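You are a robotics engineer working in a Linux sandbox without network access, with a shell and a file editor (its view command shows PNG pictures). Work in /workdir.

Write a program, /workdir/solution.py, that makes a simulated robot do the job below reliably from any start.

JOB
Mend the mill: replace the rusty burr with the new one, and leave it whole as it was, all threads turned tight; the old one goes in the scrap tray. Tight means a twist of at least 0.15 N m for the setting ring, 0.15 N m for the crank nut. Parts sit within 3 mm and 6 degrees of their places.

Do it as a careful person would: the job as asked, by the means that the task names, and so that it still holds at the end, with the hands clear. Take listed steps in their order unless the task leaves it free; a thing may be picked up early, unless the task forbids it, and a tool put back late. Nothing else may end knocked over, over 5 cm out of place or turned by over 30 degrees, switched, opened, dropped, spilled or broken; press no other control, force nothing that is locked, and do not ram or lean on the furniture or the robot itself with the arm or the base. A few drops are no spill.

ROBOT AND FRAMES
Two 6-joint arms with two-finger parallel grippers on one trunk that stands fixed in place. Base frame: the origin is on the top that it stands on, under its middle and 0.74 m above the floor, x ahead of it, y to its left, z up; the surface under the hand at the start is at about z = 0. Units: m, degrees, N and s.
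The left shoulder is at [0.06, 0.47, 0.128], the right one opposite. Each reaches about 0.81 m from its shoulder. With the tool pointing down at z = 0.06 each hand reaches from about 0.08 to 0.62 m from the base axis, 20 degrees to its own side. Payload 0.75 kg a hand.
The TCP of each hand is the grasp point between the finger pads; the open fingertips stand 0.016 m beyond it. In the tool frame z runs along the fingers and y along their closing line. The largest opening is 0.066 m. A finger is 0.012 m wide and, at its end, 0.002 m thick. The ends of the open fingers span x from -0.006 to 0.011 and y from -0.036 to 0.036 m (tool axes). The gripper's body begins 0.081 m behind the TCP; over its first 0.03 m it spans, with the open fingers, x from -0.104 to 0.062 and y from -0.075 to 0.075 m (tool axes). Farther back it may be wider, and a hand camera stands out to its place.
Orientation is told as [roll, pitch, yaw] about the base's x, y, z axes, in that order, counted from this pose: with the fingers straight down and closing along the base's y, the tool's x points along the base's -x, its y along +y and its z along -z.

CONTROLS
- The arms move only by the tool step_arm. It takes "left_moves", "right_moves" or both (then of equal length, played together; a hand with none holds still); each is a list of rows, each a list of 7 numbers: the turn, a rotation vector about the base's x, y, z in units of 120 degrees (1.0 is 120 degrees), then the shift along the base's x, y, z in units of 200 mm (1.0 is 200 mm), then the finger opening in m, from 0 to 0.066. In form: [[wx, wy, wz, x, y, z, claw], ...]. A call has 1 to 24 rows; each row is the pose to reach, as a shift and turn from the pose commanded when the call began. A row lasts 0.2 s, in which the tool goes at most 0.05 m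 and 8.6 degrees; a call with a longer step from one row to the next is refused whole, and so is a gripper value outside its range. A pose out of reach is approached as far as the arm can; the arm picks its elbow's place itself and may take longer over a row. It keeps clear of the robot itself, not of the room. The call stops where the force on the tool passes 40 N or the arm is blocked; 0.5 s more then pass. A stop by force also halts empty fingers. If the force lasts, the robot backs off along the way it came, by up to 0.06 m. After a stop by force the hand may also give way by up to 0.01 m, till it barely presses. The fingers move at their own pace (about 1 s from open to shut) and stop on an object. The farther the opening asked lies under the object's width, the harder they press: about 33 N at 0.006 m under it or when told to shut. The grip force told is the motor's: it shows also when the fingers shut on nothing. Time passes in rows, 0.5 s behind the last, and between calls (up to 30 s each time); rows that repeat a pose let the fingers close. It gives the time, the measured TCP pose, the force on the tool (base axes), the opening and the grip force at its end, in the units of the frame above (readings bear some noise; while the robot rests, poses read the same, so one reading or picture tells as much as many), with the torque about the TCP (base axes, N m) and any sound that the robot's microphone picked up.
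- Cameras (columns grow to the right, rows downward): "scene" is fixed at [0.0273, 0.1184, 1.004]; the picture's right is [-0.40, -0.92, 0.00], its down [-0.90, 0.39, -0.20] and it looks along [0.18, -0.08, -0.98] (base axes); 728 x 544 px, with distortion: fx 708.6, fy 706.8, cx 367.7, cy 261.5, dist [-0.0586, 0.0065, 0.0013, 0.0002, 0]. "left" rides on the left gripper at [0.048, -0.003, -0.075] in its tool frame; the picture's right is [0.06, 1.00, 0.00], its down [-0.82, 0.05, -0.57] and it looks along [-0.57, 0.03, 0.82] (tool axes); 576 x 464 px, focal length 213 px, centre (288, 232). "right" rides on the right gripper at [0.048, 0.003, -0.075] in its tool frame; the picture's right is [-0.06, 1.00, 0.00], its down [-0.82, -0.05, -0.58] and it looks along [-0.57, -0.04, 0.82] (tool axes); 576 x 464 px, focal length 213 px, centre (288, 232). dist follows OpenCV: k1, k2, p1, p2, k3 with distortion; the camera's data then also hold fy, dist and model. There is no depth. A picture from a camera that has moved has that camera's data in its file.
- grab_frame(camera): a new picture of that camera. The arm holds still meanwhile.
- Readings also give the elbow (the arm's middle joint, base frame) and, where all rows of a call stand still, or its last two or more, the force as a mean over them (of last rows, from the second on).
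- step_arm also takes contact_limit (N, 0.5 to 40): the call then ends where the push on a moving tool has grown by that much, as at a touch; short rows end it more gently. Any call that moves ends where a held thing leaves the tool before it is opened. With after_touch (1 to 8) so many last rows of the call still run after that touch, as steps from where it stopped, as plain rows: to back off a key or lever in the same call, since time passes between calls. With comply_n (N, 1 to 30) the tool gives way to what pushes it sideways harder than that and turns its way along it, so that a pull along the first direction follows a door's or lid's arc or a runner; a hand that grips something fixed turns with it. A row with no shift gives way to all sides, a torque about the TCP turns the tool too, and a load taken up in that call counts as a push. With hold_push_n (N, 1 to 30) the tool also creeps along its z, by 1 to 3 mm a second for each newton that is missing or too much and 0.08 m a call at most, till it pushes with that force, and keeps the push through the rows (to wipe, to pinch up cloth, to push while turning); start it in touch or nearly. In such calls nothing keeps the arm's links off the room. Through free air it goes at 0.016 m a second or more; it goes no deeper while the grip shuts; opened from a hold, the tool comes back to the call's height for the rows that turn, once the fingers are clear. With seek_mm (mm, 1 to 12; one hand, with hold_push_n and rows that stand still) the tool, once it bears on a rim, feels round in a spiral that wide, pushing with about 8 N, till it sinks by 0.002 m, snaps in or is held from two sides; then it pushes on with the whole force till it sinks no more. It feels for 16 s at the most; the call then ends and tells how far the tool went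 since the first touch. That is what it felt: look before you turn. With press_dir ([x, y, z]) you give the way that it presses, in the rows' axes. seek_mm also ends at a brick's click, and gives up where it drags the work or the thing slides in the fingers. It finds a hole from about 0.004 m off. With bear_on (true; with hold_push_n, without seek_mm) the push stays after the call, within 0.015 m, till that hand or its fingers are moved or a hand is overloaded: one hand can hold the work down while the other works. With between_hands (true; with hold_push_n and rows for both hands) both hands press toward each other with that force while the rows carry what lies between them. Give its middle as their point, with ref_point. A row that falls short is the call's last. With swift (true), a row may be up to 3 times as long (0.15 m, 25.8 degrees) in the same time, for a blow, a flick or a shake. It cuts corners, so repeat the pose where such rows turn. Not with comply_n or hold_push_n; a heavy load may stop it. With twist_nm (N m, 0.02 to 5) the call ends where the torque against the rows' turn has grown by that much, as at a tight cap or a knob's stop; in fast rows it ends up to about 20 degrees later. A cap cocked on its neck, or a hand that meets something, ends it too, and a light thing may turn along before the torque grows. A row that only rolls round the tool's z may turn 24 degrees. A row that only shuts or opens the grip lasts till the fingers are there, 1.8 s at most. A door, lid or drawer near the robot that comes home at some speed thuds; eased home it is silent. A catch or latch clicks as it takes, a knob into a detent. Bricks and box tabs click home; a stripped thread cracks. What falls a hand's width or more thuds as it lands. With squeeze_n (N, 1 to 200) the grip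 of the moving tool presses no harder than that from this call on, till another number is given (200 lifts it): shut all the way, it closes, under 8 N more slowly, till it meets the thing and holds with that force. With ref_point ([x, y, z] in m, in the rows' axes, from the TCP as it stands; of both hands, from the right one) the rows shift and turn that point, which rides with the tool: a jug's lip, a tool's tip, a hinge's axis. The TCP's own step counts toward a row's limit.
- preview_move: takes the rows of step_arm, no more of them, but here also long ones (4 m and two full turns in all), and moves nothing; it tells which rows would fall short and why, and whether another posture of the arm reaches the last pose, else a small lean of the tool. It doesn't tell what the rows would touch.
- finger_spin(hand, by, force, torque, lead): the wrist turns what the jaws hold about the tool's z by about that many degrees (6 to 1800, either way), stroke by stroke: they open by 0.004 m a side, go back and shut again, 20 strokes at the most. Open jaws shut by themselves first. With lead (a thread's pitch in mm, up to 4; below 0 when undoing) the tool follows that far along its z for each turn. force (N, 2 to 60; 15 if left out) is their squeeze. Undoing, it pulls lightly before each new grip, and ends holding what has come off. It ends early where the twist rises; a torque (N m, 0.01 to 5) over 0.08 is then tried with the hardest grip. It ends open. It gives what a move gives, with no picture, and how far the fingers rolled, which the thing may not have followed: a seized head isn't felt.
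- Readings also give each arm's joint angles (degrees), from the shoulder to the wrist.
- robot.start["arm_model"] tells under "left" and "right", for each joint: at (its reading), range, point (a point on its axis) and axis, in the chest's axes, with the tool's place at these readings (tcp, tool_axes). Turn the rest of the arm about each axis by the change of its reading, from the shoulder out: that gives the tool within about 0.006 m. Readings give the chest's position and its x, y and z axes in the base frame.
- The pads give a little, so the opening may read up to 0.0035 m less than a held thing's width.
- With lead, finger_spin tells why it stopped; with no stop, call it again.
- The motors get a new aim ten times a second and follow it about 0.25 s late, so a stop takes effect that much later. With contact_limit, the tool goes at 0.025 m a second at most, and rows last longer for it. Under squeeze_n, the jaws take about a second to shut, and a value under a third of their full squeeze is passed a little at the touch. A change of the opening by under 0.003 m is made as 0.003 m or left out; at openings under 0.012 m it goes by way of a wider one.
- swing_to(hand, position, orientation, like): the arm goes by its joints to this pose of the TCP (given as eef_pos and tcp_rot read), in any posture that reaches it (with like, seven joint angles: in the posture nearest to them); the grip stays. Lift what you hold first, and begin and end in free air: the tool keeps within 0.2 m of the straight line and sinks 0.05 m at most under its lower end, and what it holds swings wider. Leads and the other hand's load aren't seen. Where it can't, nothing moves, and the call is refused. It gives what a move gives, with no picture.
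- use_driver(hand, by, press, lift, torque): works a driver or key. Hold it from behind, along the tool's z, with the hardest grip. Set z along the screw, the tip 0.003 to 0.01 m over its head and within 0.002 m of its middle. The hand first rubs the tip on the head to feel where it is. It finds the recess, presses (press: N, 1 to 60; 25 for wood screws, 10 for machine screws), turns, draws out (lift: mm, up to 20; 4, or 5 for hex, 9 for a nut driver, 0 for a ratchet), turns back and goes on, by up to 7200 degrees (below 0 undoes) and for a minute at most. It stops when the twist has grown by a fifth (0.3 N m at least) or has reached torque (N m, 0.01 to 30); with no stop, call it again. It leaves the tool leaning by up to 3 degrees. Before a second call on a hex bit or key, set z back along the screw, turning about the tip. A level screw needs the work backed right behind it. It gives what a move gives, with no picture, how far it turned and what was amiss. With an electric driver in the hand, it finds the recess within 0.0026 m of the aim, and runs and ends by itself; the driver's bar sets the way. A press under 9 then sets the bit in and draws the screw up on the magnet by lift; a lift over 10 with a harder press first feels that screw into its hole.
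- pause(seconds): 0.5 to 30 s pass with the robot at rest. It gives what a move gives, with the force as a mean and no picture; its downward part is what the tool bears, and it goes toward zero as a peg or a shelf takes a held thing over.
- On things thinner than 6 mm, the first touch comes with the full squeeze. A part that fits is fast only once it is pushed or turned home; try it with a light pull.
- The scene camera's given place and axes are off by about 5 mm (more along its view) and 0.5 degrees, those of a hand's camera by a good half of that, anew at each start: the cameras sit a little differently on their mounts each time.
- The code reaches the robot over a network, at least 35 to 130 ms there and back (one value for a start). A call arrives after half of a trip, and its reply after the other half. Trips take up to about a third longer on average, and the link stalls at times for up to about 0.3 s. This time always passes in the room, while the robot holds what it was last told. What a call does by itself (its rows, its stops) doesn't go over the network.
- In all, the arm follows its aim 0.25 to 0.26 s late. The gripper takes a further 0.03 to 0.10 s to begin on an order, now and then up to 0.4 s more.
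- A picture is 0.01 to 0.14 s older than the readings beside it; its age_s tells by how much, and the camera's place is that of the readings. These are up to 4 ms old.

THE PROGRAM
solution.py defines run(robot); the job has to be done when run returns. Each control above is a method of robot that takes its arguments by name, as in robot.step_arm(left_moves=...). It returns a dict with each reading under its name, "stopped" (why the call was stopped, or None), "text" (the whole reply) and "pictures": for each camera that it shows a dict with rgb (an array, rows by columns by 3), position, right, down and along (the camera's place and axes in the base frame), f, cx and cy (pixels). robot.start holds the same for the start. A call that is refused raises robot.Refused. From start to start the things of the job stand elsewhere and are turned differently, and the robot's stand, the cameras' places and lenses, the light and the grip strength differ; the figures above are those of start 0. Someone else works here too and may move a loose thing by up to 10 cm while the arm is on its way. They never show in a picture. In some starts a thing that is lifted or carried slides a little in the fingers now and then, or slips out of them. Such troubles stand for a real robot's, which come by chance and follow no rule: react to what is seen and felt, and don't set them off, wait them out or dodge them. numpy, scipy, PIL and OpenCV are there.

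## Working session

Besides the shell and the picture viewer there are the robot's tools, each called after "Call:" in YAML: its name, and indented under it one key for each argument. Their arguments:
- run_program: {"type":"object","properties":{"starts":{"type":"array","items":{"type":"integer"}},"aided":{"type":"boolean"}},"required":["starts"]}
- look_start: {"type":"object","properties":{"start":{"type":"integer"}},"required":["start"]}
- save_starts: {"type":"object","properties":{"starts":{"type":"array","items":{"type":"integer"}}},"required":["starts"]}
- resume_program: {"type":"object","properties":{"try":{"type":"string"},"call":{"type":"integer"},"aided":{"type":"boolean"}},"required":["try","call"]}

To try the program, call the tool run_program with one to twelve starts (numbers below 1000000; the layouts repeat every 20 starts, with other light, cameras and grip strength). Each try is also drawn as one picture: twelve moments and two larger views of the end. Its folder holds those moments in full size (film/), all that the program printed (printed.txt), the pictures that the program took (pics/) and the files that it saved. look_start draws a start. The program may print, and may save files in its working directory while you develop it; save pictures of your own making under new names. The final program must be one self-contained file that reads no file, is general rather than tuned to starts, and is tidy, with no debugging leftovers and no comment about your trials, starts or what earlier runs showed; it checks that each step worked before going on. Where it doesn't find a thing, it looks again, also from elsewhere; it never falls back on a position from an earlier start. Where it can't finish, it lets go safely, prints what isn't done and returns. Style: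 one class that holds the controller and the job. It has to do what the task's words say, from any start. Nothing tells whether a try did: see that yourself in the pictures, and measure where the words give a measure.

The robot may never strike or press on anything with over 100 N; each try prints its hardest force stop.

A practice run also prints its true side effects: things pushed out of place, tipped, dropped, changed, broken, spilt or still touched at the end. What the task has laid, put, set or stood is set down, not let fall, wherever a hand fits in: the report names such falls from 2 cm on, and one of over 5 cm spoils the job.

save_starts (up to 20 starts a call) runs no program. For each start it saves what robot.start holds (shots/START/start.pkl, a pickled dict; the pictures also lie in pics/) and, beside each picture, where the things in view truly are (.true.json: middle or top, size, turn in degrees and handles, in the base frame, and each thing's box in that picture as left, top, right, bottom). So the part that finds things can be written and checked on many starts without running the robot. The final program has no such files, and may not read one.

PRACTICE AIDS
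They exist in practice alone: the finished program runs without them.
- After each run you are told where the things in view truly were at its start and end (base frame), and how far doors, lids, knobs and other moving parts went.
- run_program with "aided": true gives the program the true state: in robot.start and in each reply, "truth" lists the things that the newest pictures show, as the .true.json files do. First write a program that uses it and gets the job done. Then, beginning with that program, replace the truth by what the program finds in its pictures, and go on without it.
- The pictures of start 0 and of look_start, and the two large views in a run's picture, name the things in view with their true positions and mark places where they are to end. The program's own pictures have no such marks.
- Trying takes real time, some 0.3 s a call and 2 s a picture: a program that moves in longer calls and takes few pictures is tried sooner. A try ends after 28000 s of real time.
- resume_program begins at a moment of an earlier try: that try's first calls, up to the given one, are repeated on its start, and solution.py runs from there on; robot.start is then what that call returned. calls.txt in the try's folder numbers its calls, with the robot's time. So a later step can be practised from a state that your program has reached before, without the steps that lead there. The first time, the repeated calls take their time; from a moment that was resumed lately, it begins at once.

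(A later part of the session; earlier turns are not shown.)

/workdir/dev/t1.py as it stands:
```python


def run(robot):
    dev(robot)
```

Call:
run_program:
  starts: [2,4,6,8,9,10,13,14,15,16,17,19]
  aided: true

```text
start 2: the program ran to its end; ended at 1363 s after 1063 calls; force stops 0; side effects: none; picture: runs/029_start2/film.png
truly, at the start (base frame, m): spice mill box middle [0.34, 0.001, 0.08], turned 111.0 degrees; new burr middle [0.268, -0.258, 0.029], turned 140.0 degrees; mill crank middle [0.326, 0.041, 0.157], turned 111.0 degrees; setting ring middle [0.34, 0.001, 0.132], turned 111.0 degrees; crank nut middle [0.34, 0.001, 0.161], turned 111.0 degrees; rusty burr middle [0.34, 0.001, 0.091], turned 111.0 degrees; scrap tray top [0.314, 0.158, 0.004], turned 89.0 degrees; scrap tray middle [0.314, 0.158, 0.012], turned 89.0 degrees; mill parts board middle [0.294, -0.275, 0.009], turned 84.0 degrees
truly, at the end (base frame, m): spice mill box middle [0.336, 0.0, 0.08], turned 120.0 degrees; new burr middle [0.336, -0.001, 0.091], turned 156.0 degrees; mill crank middle [0.315, 0.036, 0.157], turned 119.0 degrees; setting ring middle [0.336, 0.0, 0.132], turned 44.0 degrees; crank nut middle [0.336, 0.0, 0.161], turned 22.0 degrees; rusty burr middle [0.314, 0.156, 0.025], turned 133.0 degrees; scrap tray top [0.314, 0.158, 0.004], turned 89.0 degrees; water bottle middle [0.25, -0.76, 0.167], turned -90.0 degrees; mill parts board middle [0.294, -0.277, 0.009], turned 84.0 degrees; scrap tray middle [0.314, 0.158, 0.012], turned 89.0 degrees
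recover at call 95
recover at call 154

start 4: the program ran to its end; ended at 1284 s after 1028 calls; force stops 0; side effects: none; picture: runs/029_start4/film.png
truly, at the start (base frame, m): spice mill box middle [0.341, -0.011, 0.08], turned 88.0 degrees; new burr middle [0.334, -0.295, 0.029], turned 15.0 degrees; mill spring middle [0.341, -0.011, 0.12], turned 88.0 degrees; mill crank middle [0.343, 0.031, 0.157], turned 88.0 degrees; setting ring middle [0.341, -0.011, 0.132], turned 88.0 degrees; crank nut middle [0.341, -0.011, 0.161], turned 88.0 degrees; rusty burr middle [0.341, -0.011, 0.091], turned 88.0 degrees; scrap tray top [0.272, 0.171, 0.004], turned 114.0 degrees; scrap tray middle [0.272, 0.171, 0.012], turned 114.0 degrees; mill parts board middle [0.294, -0.296, 0.009], turned 55.0 degrees
truly, at the end (base frame, m): spice mill box middle [0.333, -0.011, 0.08], turned 78.0 degrees; new burr middle [0.333, -0.011, 0.091], turned 33.0 degrees; mill spring middle [0.333, -0.011, 0.12], turned 52.0 degrees; mill crank middle [0.342, 0.03, 0.157], turned 77.0 degrees; setting ring middle [0.333, -0.011, 0.132], turned -2.0 degrees; crank nut middle [0.333, -0.011, 0.161], turned -36.0 degrees; rusty burr middle [0.274, 0.167, 0.025], turned 94.0 degrees; mill parts board middle [0.295, -0.296, 0.009], turned 55.0 degrees; water bottle middle [0.25, -0.76, 0.167], turned -90.0 degrees; scrap tray middle [0.272, 0.171, 0.012], turned 114.0 degrees
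recover at call 100
recover at call 157

start 6: the program ran to its end; ended at 1140 s after 903 calls; force stops 0; side effects: none; picture: runs/029_start6/film.png
truly, at the start (base frame, m): spice mill box middle [0.236, -0.053, 0.08], turned 51.0 degrees; new burr middle [0.201, -0.255, 0.029], turned 107.0 degrees; mill spring middle [0.236, -0.053, 0.12], turned 51.0 degrees; mill crank middle [0.263, -0.021, 0.157], turned 51.0 degrees; setting ring middle [0.236, -0.053, 0.132], turned 51.0 degrees; crank nut middle [0.236, -0.053, 0.161], turned 51.0 degrees; rusty burr middle [0.236, -0.053, 0.091], turned 51.0 degrees; scrap tray top [0.293, 0.122, 0.004], turned 78.0 degrees; scrap tray middle [0.293, 0.122, 0.012], turned 78.0 degrees; mill parts board middle [0.245, -0.297, 0.009], turned 83.0 degrees
truly, at the end (base frame, m): spice mill box middle [0.235, -0.053, 0.08], turned 53.0 degrees; new burr middle [0.236, -0.053, 0.091], turned 114.0 degrees; mill crank middle [0.26, -0.02, 0.157], turned 53.0 degrees; setting ring middle [0.235, -0.053, 0.132], turned -46.0 degrees; crank nut middle [0.235, -0.053, 0.161], turned -34.0 degrees; rusty burr middle [0.293, 0.12, 0.025], turned 74.0 degrees; scrap tray top [0.293, 0.122, 0.004], turned 78.0 degrees; mill parts board middle [0.242, -0.296, 0.009], turned 82.0 degrees; scrap tray middle [0.293, 0.122, 0.012], turned 78.0 degrees

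start 8: the program ran to its end; ended at 1069 s after 879 calls; force stops 0; side effects: none; picture: runs/029_start8/film.png
truly, at the start (base frame, m): spice mill box middle [0.22, -0.029, 0.08], turned 88.0 degrees; new burr middle [0.205, -0.213, 0.029], turned -116.0 degrees; mill crank middle [0.221, 0.013, 0.157], turned 88.0 degrees; setting ring middle [0.22, -0.029, 0.132], turned 88.0 degrees; crank nut middle [0.22, -0.029, 0.161], turned 88.0 degrees; rusty burr middle [0.22, -0.029, 0.091], turned 88.0 degrees; scrap tray top [0.314, 0.157, 0.004], turned 96.0 degrees; scrap tray middle [0.314, 0.157, 0.012], turned 96.0 degrees; mill parts board middle [0.284, -0.235, 0.009], turned 104.0 degrees
truly, at the end (base frame, m): spice mill box middle [0.218, -0.026, 0.08], turned 85.0 degrees; new burr middle [0.218, -0.026, 0.091], turned -107.0 degrees; mill crank middle [0.221, 0.015, 0.157], turned 85.0 degrees; setting ring middle [0.218, -0.026, 0.132], turned -108.0 degrees; crank nut middle [0.218, -0.026, 0.161], turned -16.0 degrees; rusty burr middle [0.313, 0.154, 0.025], turned 113.0 degrees; scrap tray top [0.314, 0.157, 0.004], turned 96.0 degrees; water bottle middle [0.25, -0.76, 0.167], turned -90.0 degrees; mill parts board middle [0.287, -0.238, 0.009], turned 105.0 degrees; scrap tray middle [0.314, 0.157, 0.012], turned 96.0 degrees

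start 9: the program ran to its end; ended at 1123 s after 910 calls; force stops 0; side effects: none; picture: runs/029_start9/film.png
truly, at the start (base frame, m): spice mill box middle [0.213, 0.007, 0.08], turned 36.0 degrees; new burr middle [0.373, -0.187, 0.029], turned 19.0 degrees; mill crank middle [0.247, 0.032, 0.157], turned 36.0 degrees; setting ring middle [0.213, 0.007, 0.132], turned 36.0 degrees; crank nut middle [0.213, 0.007, 0.161], turned 36.0 degrees; rusty burr middle [0.213, 0.007, 0.091], turned 36.0 degrees; scrap tray top [0.314, 0.174, 0.004], turned 90.0 degrees; scrap tray middle [0.314, 0.174, 0.012], turned 90.0 degrees; mill parts board middle [0.366, -0.244, 0.009], turned 87.0 degrees
truly, at the end (base frame, m): spice mill box middle [0.207, 0.007, 0.08], turned 43.0 degrees; new burr middle [0.207, 0.008, 0.091], turned 54.0 degrees; mill crank middle [0.237, 0.036, 0.157], turned 44.0 degrees; setting ring middle [0.207, 0.007, 0.132], turned -56.0 degrees; crank nut middle [0.207, 0.007, 0.161], turned -68.0 degrees; rusty burr middle [0.314, 0.172, 0.025], turned 65.0 degrees; scrap tray top [0.314, 0.174, 0.004], turned 90.0 degrees; water bottle middle [0.25, -0.76, 0.167], turned -90.0 degrees; mill parts board middle [0.366, -0.243, 0.009], turned 87.0 degrees; scrap tray middle [0.314, 0.174, 0.012], turned 90.0 degrees

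start 10: the program ran to its end; ended at 1342 s after 1067 calls; force stops 0; side effects: none; picture: runs/029_start10/film.png
truly, at the start (base frame, m): spice mill box middle [0.373, -0.006, 0.08], turned 110.0 degrees; new burr middle [0.322, -0.179, 0.029], turned -177.0 degrees; mill crank middle [0.359, 0.033, 0.157], turned 110.0 degrees; setting ring middle [0.373, -0.006, 0.132], turned 110.0 degrees; crank nut middle [0.373, -0.006, 0.161], turned 110.0 degrees; rusty burr middle [0.373, -0.006, 0.091], turned 110.0 degrees; scrap tray top [0.346, 0.182, 0.004], turned 126.0 degrees; scrap tray middle [0.346, 0.182, 0.012], turned 126.0 degrees; mill parts board middle [0.366, -0.291, 0.009], turned 77.0 degrees
truly, at the end (base frame, m): spice mill box middle [0.37, -0.007, 0.08], turned 125.0 degrees; new burr middle [0.37, -0.008, 0.091], turned 152.0 degrees; mill crank middle [0.346, 0.027, 0.157], turned 125.0 degrees; setting ring middle [0.37, -0.007, 0.132], turned 14.0 degrees; crank nut middle [0.37, -0.007, 0.161], turned -18.0 degrees; rusty burr middle [0.347, 0.18, 0.025], turned 145.0 degrees; scrap tray top [0.346, 0.182, 0.004], turned 126.0 degrees; water bottle middle [0.35, -0.76, 0.167], turned -90.0 degrees; mill parts board middle [0.367, -0.291, 0.009], turned 77.0 degrees; scrap tray middle [0.346, 0.182, 0.012], turned 126.0 degrees
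recover at call 93

start 13: the program ran to its end; ended at 1167 s after 985 calls; force stops 0; side effects: none; picture: runs/029_start13/film.png
truly, at the start (base frame, m): spice mill box middle [0.276, -0.026, 0.08], turned 19.0 degrees; new burr middle [0.224, -0.319, 0.029], turned -178.0 degrees; mill spring middle [0.276, -0.026, 0.12], turned 19.0 degrees; mill crank middle [0.316, -0.013, 0.157], turned 19.0 degrees; setting ring middle [0.276, -0.026, 0.132], turned 19.0 degrees; crank nut middle [0.276, -0.026, 0.161], turned 19.0 degrees; rusty burr middle [0.276, -0.026, 0.091], turned 19.0 degrees; scrap tray top [0.298, 0.153, 0.004], turned 63.0 degrees; scrap tray middle [0.298, 0.153, 0.012], turned 63.0 degrees; mill parts board middle [0.279, -0.285, 0.009], turned 112.0 degrees
truly, at the end (base frame, m): spice mill box middle [0.267, -0.022, 0.08], turned 25.0 degrees; new burr middle [0.267, -0.023, 0.091], turned -158.0 degrees; mill crank middle [0.305, -0.005, 0.157], turned 25.0 degrees; setting ring middle [0.267, -0.022, 0.132], turned -58.0 degrees; crank nut middle [0.267, -0.022, 0.161], turned -65.0 degrees; rusty burr middle [0.3, 0.15, 0.025], turned 38.0 degrees; scrap tray top [0.298, 0.153, 0.004], turned 63.0 degrees; mill parts board middle [0.279, -0.289, 0.009], turned 114.0 degrees; water bottle middle [0.25, -0.76, 0.167], turned -90.0 degrees; scrap tray middle [0.298, 0.153, 0.012], turned 63.0 degrees

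start 14: the program ran to its end; ended at 1103 s after 859 calls; force stops 0; side effects: none; picture: runs/029_start14/film.png
truly, at the start (base frame, m): spice mill box middle [0.161, 0.013, 0.08], turned 55.0 degrees; new burr middle [0.313, -0.217, 0.029], turned -17.0 degrees; mill crank middle [0.185, 0.047, 0.157], turned 55.0 degrees; setting ring middle [0.161, 0.013, 0.132], turned 55.0 degrees; crank nut middle [0.161, 0.013, 0.161], turned 55.0 degrees; rusty burr middle [0.161, 0.013, 0.091], turned 55.0 degrees; scrap tray top [0.279, 0.194, 0.004], turned 66.0 degrees; scrap tray middle [0.279, 0.194, 0.012], turned 66.0 degrees; mill parts board middle [0.267, -0.23, 0.009], turned 55.0 degrees
truly, at the end (base frame, m): spice mill box middle [0.161, 0.013, 0.08], turned 55.0 degrees; new burr middle [0.162, 0.013, 0.091], turned 10.0 degrees; mill crank middle [0.186, 0.047, 0.157], turned 54.0 degrees; setting ring middle [0.161, 0.013, 0.132], turned -51.0 degrees; crank nut middle [0.161, 0.013, 0.161], turned -57.0 degrees; rusty burr middle [0.281, 0.191, 0.025], turned 82.0 degrees; scrap tray top [0.279, 0.194, 0.004], turned 66.0 degrees; mill parts board middle [0.267, -0.229, 0.009], turned 55.0 degrees; scrap tray middle [0.279, 0.194, 0.012], turned 66.0 degrees

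start 15: the program ran to its end; ended at 1060 s after 813 calls; force stops 0; side effects: none; picture: runs/029_start15/film.png
truly, at the start (base frame, m): spice mill box middle [0.256, -0.017, 0.08], turned 116.0 degrees; new burr middle [0.223, -0.243, 0.029], turned -126.0 degrees; mill spring middle [0.256, -0.017, 0.12], turned 116.0 degrees; mill crank middle [0.238, 0.021, 0.157], turned 116.0 degrees; setting ring middle [0.256, -0.017, 0.132], turned 116.0 degrees; crank nut middle [0.256, -0.017, 0.161], turned 116.0 degrees; rusty burr middle [0.256, -0.017, 0.091], turned 116.0 degrees; scrap tray top [0.318, 0.16, 0.004], turned 115.0 degrees; scrap tray middle [0.318, 0.16, 0.012], turned 115.0 degrees; mill parts board middle [0.289, -0.236, 0.009], turned 88.0 degrees
truly, at the end (base frame, m): spice mill box middle [0.256, -0.017, 0.08], turned 116.0 degrees; new burr middle [0.257, -0.017, 0.091], turned -120.0 degrees; mill crank middle [0.238, 0.021, 0.157], turned 116.0 degrees; setting ring middle [0.256, -0.017, 0.132], turned 30.0 degrees; crank nut middle [0.256, -0.017, 0.161], turned 50.0 degrees; rusty burr middle [0.316, 0.159, 0.025], turned 134.0 degrees; scrap tray top [0.318, 0.16, 0.004], turned 115.0 degrees; water bottle middle [0.25, -0.76, 0.167], turned -90.0 degrees; mill parts board middle [0.289, -0.236, 0.009], turned 88.0 degrees; scrap tray middle [0.318, 0.16, 0.012], turned 115.0 degrees

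start 16: the program ran to its end; ended at 1097 s after 887 calls; force stops 0; side effects: none; picture: runs/029_start16/film.png
truly, at the start (base frame, m): spice mill box middle [0.329, -0.036, 0.08], turned 93.0 degrees; new burr middle [0.273, -0.281, 0.029], turned 137.0 degrees; mill crank middle [0.327, 0.006, 0.157], turned 93.0 degrees; setting ring middle [0.329, -0.036, 0.132], turned 93.0 degrees; crank nut middle [0.329, -0.036, 0.161], turned 93.0 degrees; rusty burr middle [0.329, -0.036, 0.091], turned 93.0 degrees; scrap tray top [0.27, 0.188, 0.004], turned 81.0 degrees; scrap tray middle [0.27, 0.188, 0.012], turned 81.0 degrees; mill parts board middle [0.288, -0.29, 0.009], turned 115.0 degrees
truly, at the end (base frame, m): spice mill box middle [0.33, -0.038, 0.08], turned 88.0 degrees; new burr middle [0.33, -0.038, 0.091], turned 156.0 degrees; mill crank middle [0.332, 0.004, 0.157], turned 87.0 degrees; setting ring middle [0.33, -0.038, 0.132], turned 39.0 degrees; crank nut middle [0.33, -0.038, 0.161], turned -26.0 degrees; rusty burr middle [0.268, 0.185, 0.025], turned 100.0 degrees; scrap tray top [0.27, 0.188, 0.004], turned 81.0 degrees; mill parts board middle [0.291, -0.293, 0.009], turned 116.0 degrees; water bottle middle [0.25, -0.76, 0.167], turned -90.0 degrees; scrap tray middle [0.27, 0.188, 0.012], turned 81.0 degrees

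start 17: the program ran to its end; ended at 1152 s after 943 calls; force stops 0; side effects: none; picture: runs/029_start17/film.png
truly, at the start (base frame, m): spice mill box middle [0.22, 0.013, 0.08], turned 60.0 degrees; new burr middle [0.187, -0.145, 0.025], turned -165.0 degrees; mill crank middle [0.242, 0.049, 0.157], turned 60.0 degrees; setting ring middle [0.22, 0.013, 0.132], turned 60.0 degrees; crank nut middle [0.22, 0.013, 0.161], turned 60.0 degrees; rusty burr middle [0.22, 0.013, 0.091], turned 60.0 degrees; scrap tray top [0.217, 0.193, 0.004], turned 105.0 degrees; scrap tray middle [0.217, 0.193, 0.012], turned 105.0 degrees; mill parts board middle [0.266, -0.244, 0.009], turned 121.0 degrees
truly, at the end (base frame, m): spice mill box middle [0.218, 0.013, 0.08], turned 61.0 degrees; new burr middle [0.219, 0.013, 0.091], turned -86.0 degrees; mill crank middle [0.238, 0.05, 0.157], turned 63.0 degrees; setting ring middle [0.218, 0.013, 0.132], turned -20.0 degrees; crank nut middle [0.218, 0.013, 0.161], turned -52.0 degrees; rusty burr middle [0.217, 0.192, 0.025], turned 73.0 degrees; scrap tray top [0.217, 0.193, 0.004], turned 105.0 degrees; mill parts board middle [0.265, -0.25, 0.009], turned 123.0 degrees; scrap tray middle [0.217, 0.193, 0.012], turned 105.0 degrees

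start 19: the program ran to its end; ended at 1075 s after 864 calls; force stops 0; side effects: none; picture: runs/029_start19/film.png
truly, at the start (base frame, m): spice mill box middle [0.17, -0.008, 0.08], turned 88.0 degrees; new burr middle [0.253, -0.154, 0.029], turned -103.0 degrees; mill crank middle [0.171, 0.034, 0.157], turned 88.0 degrees; setting ring middle [0.17, -0.008, 0.132], turned 88.0 degrees; crank nut middle [0.17, -0.008, 0.161], turned 88.0 degrees; rusty burr middle [0.17, -0.008, 0.091], turned 88.0 degrees; scrap tray top [0.323, 0.111, 0.004], turned 105.0 degrees; scrap tray middle [0.323, 0.111, 0.012], turned 105.0 degrees; mill parts board middle [0.32, -0.233, 0.009], turned 125.0 degrees
truly, at the end (base frame, m): spice mill box middle [0.173, -0.009, 0.08], turned 85.0 degrees; new burr middle [0.173, -0.009, 0.091], turned -88.0 degrees; mill crank middle [0.177, 0.032, 0.157], turned 84.0 degrees; setting ring middle [0.173, -0.009, 0.132], turned 10.0 degrees; crank nut middle [0.173, -0.009, 0.161], turned -37.0 degrees; rusty burr middle [0.322, 0.108, 0.025], turned 110.0 degrees; scrap tray top [0.323, 0.111, 0.004], turned 105.0 degrees; water bottle middle [0.25, -0.76, 0.167], turned -90.0 degrees; mill parts board middle [0.32, -0.232, 0.009], turned 125.0 degrees; scrap tray middle [0.323, 0.111, 0.012], turned 105.0 degrees
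```

```bash
cd /workdir; wc -l src/*.py dev/devtail.py dev/t1.py; cat dev/mk.sh; grep -n "Trouble\|RECOVER\|!!" runs/029_start*/log.txt
```

```text
  156 src/p1_head.py
  253 src/p2_arm.py
  152 src/p3_vision.py
  227 src/p4_find.py
  699 src/p5_job.py
  113 dev/devtail.py
    4 dev/t1.py
 1604 total
#!/bin/bash
# mk.sh [devfile]: build solution.py from the parts, optionally with a dev tail
cd /workdir; cat src/p1_head.py src/p2_arm.py src/p3_vision.py src/p4_find.py src/p5_job.py > dev/core.py
cp dev/core.py solution.py
if [ -n "$1" ]; then cat dev/devtail.py "$1" >> solution.py; fi
python3 -m py_compile solution.py && wc -l solution.py
runs/029_start10/log.txt:37:Trouble: the mill does not stay where it is put
runs/029_start10/log.txt:38:  93  142.1 RECOVER
runs/029_start2/log.txt:35:Trouble: the mill does not stay where it is put
runs/029_start2/log.txt:36:  95  136.2 RECOVER
runs/029_start2/log.txt:55:Trouble: the mill does not stay where it is put
runs/029_start2/log.txt:56: 154  213.7 RECOVER
runs/029_start4/log.txt:35:Trouble: the mill does not stay where it is put
runs/029_start4/log.txt:36: 100  138.1 RECOVER
runs/029_start4/log.txt:55:Trouble: the mill does not stay where it is put
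runs/029_start4/log.txt:56: 157  210.9 RECOVER
```

```bash
cd /workdir; cat src/p1_head.py src/p2_arm.py
```

```text
"""Mend the spice mill: swap its rusty burr for the new one and build it up again.

The right hand takes the mill apart, parks the parts on the board and puts them back; the left hand
lifts the rusty burr into the scrap tray. Things are found by fitting the outlines of simple solids
to the edges in the pictures. Every view of the mill also refines a calibration of the arm that
looks, since the motors' readings alone are off by more than the parts' play.

Poses are 4 x 4 matrices in the base frame; lengths are in metres and angles in radians, except in
the tables of shapes, which are in millimetres. A thing's frame lies in the middle of its foot.
"""
import cv2
import numpy as np
from scipy.spatial.transform import Rotation

MM = 1e-3
DEG = np.pi / 180


def frame(x=0.0, y=0.0, z=0.0, yaw=0.0):
    """An upright pose."""
    return twist([x, y, z, 0.0, 0.0, yaw])


def twist(six):
    """The pose that has a shift and a rotation vector."""
    pose = np.eye(4)
    pose[:3, :3] = cv2.Rodrigues(np.array(six[3:], float))[0]
    pose[:3, 3] = six[:3]
    return pose


def gap(start, end):
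    """The shift and rotation vector from one pose to another, in the first one's axes."""
    between = np.linalg.solve(start, end)
    return np.r_[between[:3, 3], Rotation.from_matrix(between[:3, :3]).as_rotvec()]


def apply(pose, points):
    """Points of a frame, told in the frame that its pose is given in."""
    return points @ pose[:3, :3].T + pose[:3, 3]


def wrap(angle):
    """The same direction within half a turn of zero."""
    return (angle + np.pi) % (2 * np.pi) - np.pi


def heading(pose):
    """The direction of a pose's x axis, seen from above."""
    return np.arctan2(pose[1, 0], pose[0, 0])


def lathe(*profile, x=0.0, y=0.0):
    """The corners of a round solid from its (radius, height) pairs."""
    turn = np.exp(2j * np.pi * np.arange(40) / 40)
    return np.concatenate([np.c_[x + r * turn.real, y + r * turn.imag, np.full(40, z)] for r, z in profile]) * MM


def slab(half_x, half_y, low, high, corner=0.0, x=0.0):
    """The corners of a block, rounded at its upright edges if asked."""
    rim = lathe((corner, low), (corner, high))[::1 if corner else 40]
    return np.concatenate([rim + np.array([x + i * (half_x - corner), j * (half_y - corner), 0]) * MM
                           for i in (-1, 1) for j in (-1, 1)])


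def level_grid(half_x, half_y, z):
    """Points two millimetres apart on a level rectangle."""
    return np.stack(np.meshgrid(np.arange(-half_x, half_x + 1, 2), np.arange(-half_y, half_y + 1, 2), z), -1).reshape(-1, 3) * MM


# A shape is a list of convex pieces from the bottom up: (colour, how it looks against what lies
# around it, corners). Pieces of one colour show no edge against each other.
DARK, LIGHT, ANY, HIDING = 1, -1, 0, None
BURR = [('flutes', ANY, lathe((17.3, 0), (17.3, 1.5), (10, 20))),
        ('flutes', ANY, lathe((9.5, 20), (9.5, 42))),
        ('top', ANY, lathe((9.5, 42))),
        ('bore', DARK, lathe((5.5, 42)))]
SHAPES = {
    'mill': [('wood', DARK, slab(60, 60, 0.8, 9)),
             ('wood', DARK, slab(50, 50, 9, 61.5)),
             ('wood', DARK, slab(57, 57, 61.5, 66.5)),
             ('wood', HIDING, lathe((25, 68), (36, 82), (46.7, 96))),
             ('wood', DARK, lathe((46.7, 96))),
             ('bowl', DARK, lathe((43.7, 96))),
             ('shaft', HIDING, lathe((5, 90), (5, 137), (4, 149)))],
    'tip': [('steel', ANY, lathe((2.5, 150), (2.5, 158.8), (1.5, 160)))],
    'rusty burr': BURR,
    'new burr': BURR,
    'spring': [('coil', ANY, lathe((7.45, 0), (7.45, 15.5))),
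               ('bore', ANY, lathe((6, 15.5)))],
    'ring': [('side', ANY, lathe((15, 0), (15, 10))),
             ('top', ANY, lathe((14.8, 10))),
             ('bore', ANY, lathe((5.2, 10)))],
    'crank': [('iron', DARK, lathe((9.5, 0), (9.5, 12))),
              ('iron', DARK, slab(44, 5.5, 7, 12, x=44)),
              ('bore', ANY, lathe((4.6, 12))),
              ('knob', ANY, lathe((5, 13), (9.5, 22), (12, 31), (7, 40), x=82))],
    'nut': [('brass', ANY, lathe((8, 0), (8, 11))),
            ('brass', ANY, lathe((12.3, 11), (12.3, 20))),
            ('dome', ANY, lathe((12.1, 20), (8, 22.6)))],
    'board': [('white', LIGHT, slab(110, 90, 8, 8, corner=12))],
    'pegs': [('peg', ANY, lathe((4, 8), (4, 17), y=y)) for y in (-43, 43)],
    'tray': [('teal', ANY, slab(55, 45, 24, 24, corner=12))],
}
FINGER = np.array([(11, 0, 16), (11, 3, 16), (-6, 0, 16), (-6, 3, 16),
                   (22, 0, -70), (22, 60, -70), (-22, 0, -70), (-22, 60, -70)]) * MM

# For each part: its foot's height in the mill, the grasp point's height over its foot, its width
# there, and the squeeze in N that it is carried with.
SEAT = {'rusty burr': 0.070, 'new burr': 0.070, 'spring': 0.112, 'ring': 0.127, 'crank': 0.137, 'nut': 0.149}
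GRASP = {'rusty burr': 0.044, 'new burr': 0.044, 'spring': 0.019, 'ring': 0.016, 'crank': 0.018, 'nut': 0.020}
WIDTH = {'rusty burr': 0.0187, 'new burr': 0.0187, 'spring': 0.0153, 'ring': 0.029, 'crank': 0.0188, 'nut': 0.0228}
SQUEEZE = {'rusty burr': 25, 'new burr': 25, 'spring': 12, 'ring': 25, 'crank': 25, 'nut': 25}
# Ways in which a part may slide in the fingers: forward and up in millimetres, and its tilt in degrees.
SLIDES = [(3, 0, 0), (-3, 0, 0), (6, 0, 0), (-6, 0, 0), (0, -3, 0), (0, -6, 0), (0, 0, 6), (0, 0, -6), (0, 0, 12), (0, 0, -12)]
# How far the threaded parts rise per radian, and how far they turn from their seat till they are free.
LEAD = {'ring': 1.5 * MM / (2 * np.pi), 'nut': 0.8 * MM / (2 * np.pi)}
THREAD = {'ring': 3 * 2 * np.pi, 'nut': 6 * 2 * np.pi}
# The nut drags the crank round as it tightens, so the crank is first set this far ahead of its place.
CRANK_LEAD = 4 * DEG
# Upright posts (x, y, radius, top) that stand for a thing when the hand needs room.
POSTS = {'rusty burr': [(0, 0, 17.5, 10), (0, 0, 10, 42)], 'new burr': [(0, 0, 17.5, 10), (0, 0, 10, 42)],
         'spring': [(0, 0, 8, 16)], 'ring': [(0, 0, 15, 10)], 'nut': [(0, 0, 12, 23)],
         'crank': [(0, 0, 10, 12), (21, 0, 7, 12), (42, 0, 7, 12), (62, 0, 7, 12), (82, 0, 12, 40)],
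         'mill': [(0, 0, 84, 67), (0, 0, 47, 96), (0, 0, 5, 160)],
         'board': [(0, 43, 4, 17), (0, -43, 4, 17)]}
HALF_SIZE = {'board': np.array([0.11, 0.09]), 'tray': np.array([0.055, 0.045])}
SHAFT_TOP = 0.160
KNOB = np.array([0.082, 0.0, 0.030])
BOARD_TOP = 0.008
TRAY_FLOOR = 0.004

SIDE = {'left': -1, 'right': 1}
JOINTS = [0, 1, 3, 4, 5, 6]
FINGERS_DOWN = np.diag([-1.0, 1.0, -1.0, 1.0])
FINGERTIP = 0.016
WRIST = 0.200
REACH = 0.595
OPEN = 0.066
ROLL_LIMIT = 160 * DEG
TRAVEL = 0.235
# Joint by joint: how far the command must lead per N m of the arm's weight, and against friction.
SAG = np.array([0, -0.14, -0.15, 0, -0.5, 0]) * DEG
FRICTION = np.array([0.1, 0.6, 0.2, 0.12, 0.12, 0.0]) * DEG
# The calibration holds, for each arm, 6 joint offsets, 3 compliances and the camera's mount; then
# come x, y and yaw of the mill and of the board. These are the spreads of an arm's values before any look.
ARM_SPREAD = np.r_[[1.5 * DEG] * 6, 0.05 * DEG, 0.1 * DEG, 0.3 * DEG, [3 * MM] * 3, [0.35 * DEG] * 3]
ARM_VALUES = {'left': slice(0, 15), 'right': slice(15, 30)}
PLACE_VALUES = {'mill': slice(30, 33), 'board': slice(33, 36)}
# Where a hand looks from to calibrate: at what, how high and how far back, and its roll, lean and sway in degrees.
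LOOKOUTS = [('mill', 0.25, 0.02, 0, 0, 0), ('mill', 0.23, 0.0, 110, 0, 0), ('mill', 0.22, 0.05, 0, 25, 0),
            ('mill', 0.23, 0.0, -110, 0, 0), ('mill', 0.23, 0.02, -30, 10, 20), ('mill', 0.23, 0.02, 30, 10, -20),
            ('mill', 0.22, 0.0, 0, 0, 0), ('mill', 0.22, 0.16, 0, 0, 0),
            ('board', 0.2, 0.02, 0, 0, 0), ('board', 0.13, -0.05, 140, 0, 0), ('board', 0.12, 0.06, 0, 0, 0)]
# The right arm works a thread well up to this distance from its shoulder.
THREAD_REACH = 0.52


class MillMender:
    """The controller of both arms, and the job."""

    def __init__(self, robot):
        self.robot = robot
        self.reading = robot.start
        self.model = {hand: self.arm_model(hand) for hand in SIDE}
        self.mount = {hand: np.linalg.solve(self.read_pose(hand), self.camera_pose(robot.start['pictures'][hand]))
                      for hand in SIDE}
        self.calibration = np.zeros(36)
        self.spread = np.diag(np.r_[ARM_SPREAD, ARM_SPREAD, np.zeros(6)] ** 2)
        self.command = {hand: self.motors(hand) for hand in SIDE}
        self.aim = dict(self.command)
        self.opening = {hand: OPEN for hand in SIDE}
        self.scene_shift = np.zeros(3)
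        self.mounted = ['rusty burr', 'spring', 'ring', 'crank', 'nut']
        self.standing = {}
        self.home = self.tray = None
        self.held = {hand: None for hand in SIDE}
        self.crank_turn = 0.0
        self.unscrewed = {name: 0.0 for name in THREAD}

    # ---- kinematics

    def arm_model(self, hand):
        """An arm's joints as (reading, point, axis) and its tool's pose at these readings."""
        given = self.reading['arm_model'][hand]
        chest = np.array(self.reading['chest position'])
        points, axes = np.array(given['point'])[JOINTS] + chest, np.array(given['axis'])[JOINTS]
        tool = np.eye(4)
        tool[:3, :3] = Rotation.from_matrix(np.array(given['tool_axes']).T).as_matrix()
        tool[:3, 3] = points[5] = given['tcp'] + chest
        axes[5] = tool[:3, 2] * np.sign(axes[5] @ tool[:3, 2])
        return list(zip(np.radians(given['at'])[JOINTS], points, axes / np.linalg.norm(axes, axis=1)[:, None])), tool

    def chain(self, hand, angles):
        """The tool's pose, and the joints' points and axes, at these angles."""
        joints, tool = self.model[hand]
        pose, points, axes = np.eye(4), [], []
        for (rest, point, axis), angle in zip(joints, angles):
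            points.append(apply(pose, point))
            axes.append(pose[:3, :3] @ axis)
            turn = twist(np.r_[0, 0, 0, axis * (angle - rest)])
            turn[:3, 3] = point - turn[:3, :3] @ point
            pose = pose @ turn
        return pose @ tool, np.array(points), np.array(axes)

    def solve(self, hand, goal, angles):
        """The joint angles near the given ones that put the tool at a pose."""
        for _ in range(60):
            pose, points, axes = self.chain(hand, angles)
            miss = (gap(pose, goal).reshape(2, 3) @ pose[:3, :3].T).ravel()
            if np.abs(miss).max() < 1e-6:
                return angles
            step = np.linalg.solve(np.c_[np.cross(axes, pose[:3, 3] - points), axes].T, miss)
            angles = angles + step * min(1, 0.25 / np.abs(step).max())
        raise RuntimeError(f'a pose is out of the {hand} arm\'s reach')

    def load(self, hand, angles):
        """The torques that the arm's own weight puts on its joints."""
        pose, points, axes = self.chain(hand, angles)
        links = ((1, 7.85, points[1] + points[2]), (2, 7.36, points[2] + points[4]), (4, 8.83, points[4] + pose[:3, 3]))
        torques = np.zeros(6)
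        for last, weight, ends in links:
            torques[:last + 1] += (np.cross(ends / 2 - points, (0, 0, -weight)) * axes).sum(1)[:last + 1]
        return torques

    def offsets(self, hand, angles, calibration):
        """How far the joints truly stand from the motors' readings."""
        values = calibration[ARM_VALUES[hand]]
        return values[:6] + np.array([0, values[6], values[7], 0, values[8], 0]) * self.load(hand, angles)

    def true_pose(self, hand, angles, calibration):
        """Where the tool truly is at these readings."""
        return self.chain(hand, angles + self.offsets(hand, angles, calibration))[0]

    def read_pose(self, hand):
        """The tool's pose as the motors tell it."""
        pose = frame(*self.reading[hand + '_eef_pos'])
        pose[:3, :3] = Rotation.from_euler('xyz', self.reading[hand + '_tcp_rot'], degrees=True).as_matrix()
        return pose @ FINGERS_DOWN

    def motors(self, hand):
        """The joints' readings, refined by the tool's pose, which is told more finely."""
        return self.solve(hand, self.read_pose(hand), np.radians(self.reading[hand + '_joint angles'])[JOINTS])

    def tool(self, hand):
        """Where the tool truly is now."""
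        return self.true_pose(hand, self.motors(hand), self.calibration)

    def shoulder(self, hand):
        """The point that an arm's reach counts from."""
        return self.model[hand][0][1][1]

    def bearing(self, hand, pose):
        """The direction from a shoulder to a pose, seen from above."""
        x, y, _ = pose[:3, 3] - self.shoulder(hand)
        return np.arctan2(y, x)

    def distance(self, hand, pose):
        """How far a pose is from a shoulder, seen from above."""
        return np.linalg.norm(pose[:2, 3] - self.shoulder(hand)[:2])

    def stretch(self, hand, pose):
        """How far the wrist is from the shoulder with the tool at a pose."""
        return np.linalg.norm(apply(pose, np.array([0, 0, -WRIST])) - self.shoulder(hand))

    def reachable(self, hand, pose, pivot=None):
        """A tool pose, leant about a point (the TCP unless given) just enough to be in reach."""
        bearing = self.bearing(hand, pose)
        pivot = frame(*(pose[:3, 3] if pivot is None else pivot), bearing)
        for lean in np.arange(0, 50, 0.25) * DEG:
            leant = pivot @ twist([0, 0, 0, 0, -lean, 0]) @ np.linalg.solve(pivot, pose)
            if self.stretch(hand, leant) <= REACH:
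                return leant
        raise RuntimeError(f'a place is out of the {hand} arm\'s reach')

    def motors_for(self, hand, pose):
        """The readings at which the tool truly has this pose."""
        bearing = self.bearing(hand, pose)
        roll = wrap(bearing - heading(pose @ FINGERS_DOWN))
        angles = self.solve(hand, pose, np.array([SIDE[hand] * bearing, 0.3, 1.2, 0.0, 1.5, SIDE[hand] * roll]))
        angles = angles - self.offsets(hand, angles, self.calibration)
        angles[5] = np.clip(angles[5], -170 * DEG, 170 * DEG)
        return angles

    @staticmethod
    def pointing_down(point, yaw, lean=0.0):
        """A tool pose with the fingers down, leant about their closing line if asked."""
        return frame(*point, yaw) @ twist([0, 0, 0, 0, -lean, 0]) @ FINGERS_DOWN

    # ---- motion

    def call(self, name, **arguments):
        """Use one of the robot's controls and keep its readings."""
        self.reading = getattr(self.robot, name)(**arguments)
        return self.reading

    def rows_between(self, hand, start, end, pace):
        """How many rows it takes to go from one set of joint angles to another."""
        if np.abs(end - start)[:5].max() < 1e-9:
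            return max(1, int(np.ceil(abs(end[5] - start[5]) / (22 * DEG))))
        poses = [self.chain(hand, angles)[0] for angles in np.linspace(start, end, 5)]
        parts = np.array([gap(*pair) for pair in zip(poses, poses[1:])]).reshape(4, 2, 3)
        return max(1, int(np.ceil(4 * (np.linalg.norm(parts, axis=2) / (pace, 7.8 * DEG)).max())))

    def drive(self, hand, targets, pace=0.035, rest=0, **options):
        """Run an arm's command through these joint angles, at most pace metres a row."""
        path = [self.command[hand]]
        for target in targets:
            path += list(np.linspace(path[-1], target, self.rows_between(hand, path[-1], target, pace) + 1)[1:])
        path = path[1:] + path[-1:] * rest
        for first in range(0, len(path), 24):
            start = self.chain(hand, self.command[hand])[0]
            rows, before = [], np.zeros(3)
            for angles in path[first:first + 24]:
                shift, turn = gap(start, self.chain(hand, angles)[0]).reshape(2, 3) @ start[:3, :3].T
                if np.linalg.norm(turn - before) > np.pi:
                    turn = turn * (1 - 2 * np.pi / np.linalg.norm(turn))
                rows.append([*(turn / (120 * DEG)).tolist(), *(shift / 0.2).tolist(), self.opening[hand]])
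                before = turn
            reply = self.call('step_arm', **{hand + '_moves': rows}, **options)
            self.command[hand] = angles
            if reply['stopped'] or any('out of reach' in key for key in reply):
                self.command[hand] = self.aim[hand] = self.motors(hand)
                raise RuntimeError(f'the {hand} arm stopped: {reply["stopped"] or "out of reach"}')

    def command_for(self, hand, angles, way=0.0):
        """The command under which the joints come to rest at these angles, arriving from the given way (-1 to 1)."""
        return angles + SAG * self.load(hand, angles) + way * FRICTION

    def move(self, hand, *poses, **options):
        """Take the tool through true poses."""
        targets, before = [], self.motors(hand)
        for pose in poses:
            angles = self.motors_for(hand, pose)
            targets.append(self.command_for(hand, angles, np.clip((angles - before) / (0.1 * DEG), -1, 1)))
            before = self.aim[hand] = angles
        self.drive(hand, targets, **options)

    @staticmethod
    def line(start, end):
        """Poses along the straight way to the end, a centimetre apart at most."""
        six = gap(start, end)
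        return [start @ twist(six * share) for share in np.linspace(0, 1, 2 + int(np.linalg.norm(six[:3]) / 0.01))[1:]]

    def settle(self, hand, pose, tolerance=0.5 * MM):
        """Bring the tool to rest at a pose in free air, correcting what friction leaves over."""
        goal = self.aim[hand] = self.motors_for(hand, pose)
        extra = np.zeros(6)
        for _ in range(8):
            now = self.tool(hand)
            miss = pose[:3, 3] - now[:3, 3]
            if np.hypot(*miss[:2]) < tolerance and abs(miss[2]) < 3 * tolerance and \
                    np.abs(gap(now, pose)[3:]).max() < DEG:
                break
            before = goal - self.motors(hand)
            way = np.sign(before) * (np.abs(before) > np.array([0.03, 0.05, 0.05, 0.08, 0.08, 0.5]) * DEG)
            self.drive(hand, [self.command_for(hand, goal, way) + extra], rest=1)
            extra = extra + 0.5 * np.clip(goal - self.motors(hand), -0.2 * DEG, 0.2 * DEG)

    def ease(self, hand):
        """Take the lead against friction out of the command, so that the arm bears on nothing."""
        eased = self.command_for(hand, self.aim[hand])
        if not np.allclose(eased, self.command[hand], atol=1e-5):
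            self.drive(hand, [eased])

    def roll(self, hand, angle):
        """Turn the tool about its own axis, anticlockwise seen from above."""
        relaxed = self.command_for(hand, self.aim[hand])
        turn = np.array([0, 0, 0, 0, 0, -SIDE[hand] * angle])
        self.aim[hand] = self.aim[hand] + turn
        self.drive(hand, [relaxed, relaxed + turn][np.allclose(relaxed, self.command[hand], atol=1e-5):], rest=1)

    def fingers(self, hand, opening, **options):
        """Open or shut the fingers."""
        self.opening[hand] = min(opening, OPEN)
        self.drive(hand, [self.command[hand]], **options)

    def swing(self, hand, pose):
        """Swing an arm to a pose by its joints; after that its command is known exactly."""
        self.aim[hand] = self.motors_for(hand, pose)
        angles = self.command_for(hand, self.aim[hand])
        goal = self.chain(hand, angles)[0] @ FINGERS_DOWN
        reply = self.call('swing_to', hand=hand, position=goal[:3, 3].tolist(),
                          orientation=Rotation.from_matrix(goal[:3, :3]).as_euler('xyz', degrees=True).tolist(),
                          like=np.degrees(np.insert(angles, 2, 0.0)).tolist())
        self.command[hand] = self.motors(hand) if reply['stopped'] else angles

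    def rise(self, hand, height):
        """Lift the tool straight up to a height, unless it is there."""
        start = self.tool(hand)
        if start[2, 3] < height - 5 * MM:
            end = frame(z=height - start[2, 3]) @ start
            self.move(hand, *(self.reachable(hand, pose) for pose in self.line(start, end)[::-2][::-1]), pace=0.025)

    def travel(self, hand, pose):
        """Go to a pose from above, high enough to pass over the mill if the way leads near it."""
        start = self.tool(hand)
        track = np.linspace(start[:2, 3], pose[:2, 3], 12)
        near = np.linalg.norm(track - self.mill()[:2, 3], axis=1).min() < 0.16
        height = max(TRAVEL if near else 0.115, min(start[2, 3], pose[2, 3]))
        self.rise(hand, height)
        above = self.reachable(hand, frame(z=max(0.0, height - pose[2, 3])) @ pose)
        self.move(hand, above, *(self.reachable(hand, step) for step in self.line(above, pose)[::-3][::-1]))

    def park(self, hand):
        """Put an arm aside, out of the other's way and out of the scene camera's sight."""
        self.rise(hand, TRAVEL)
        self.swing(hand, self.pointing_down(self.shoulder(hand) + (0.28, 0.0, 0.13), 0.0))
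```

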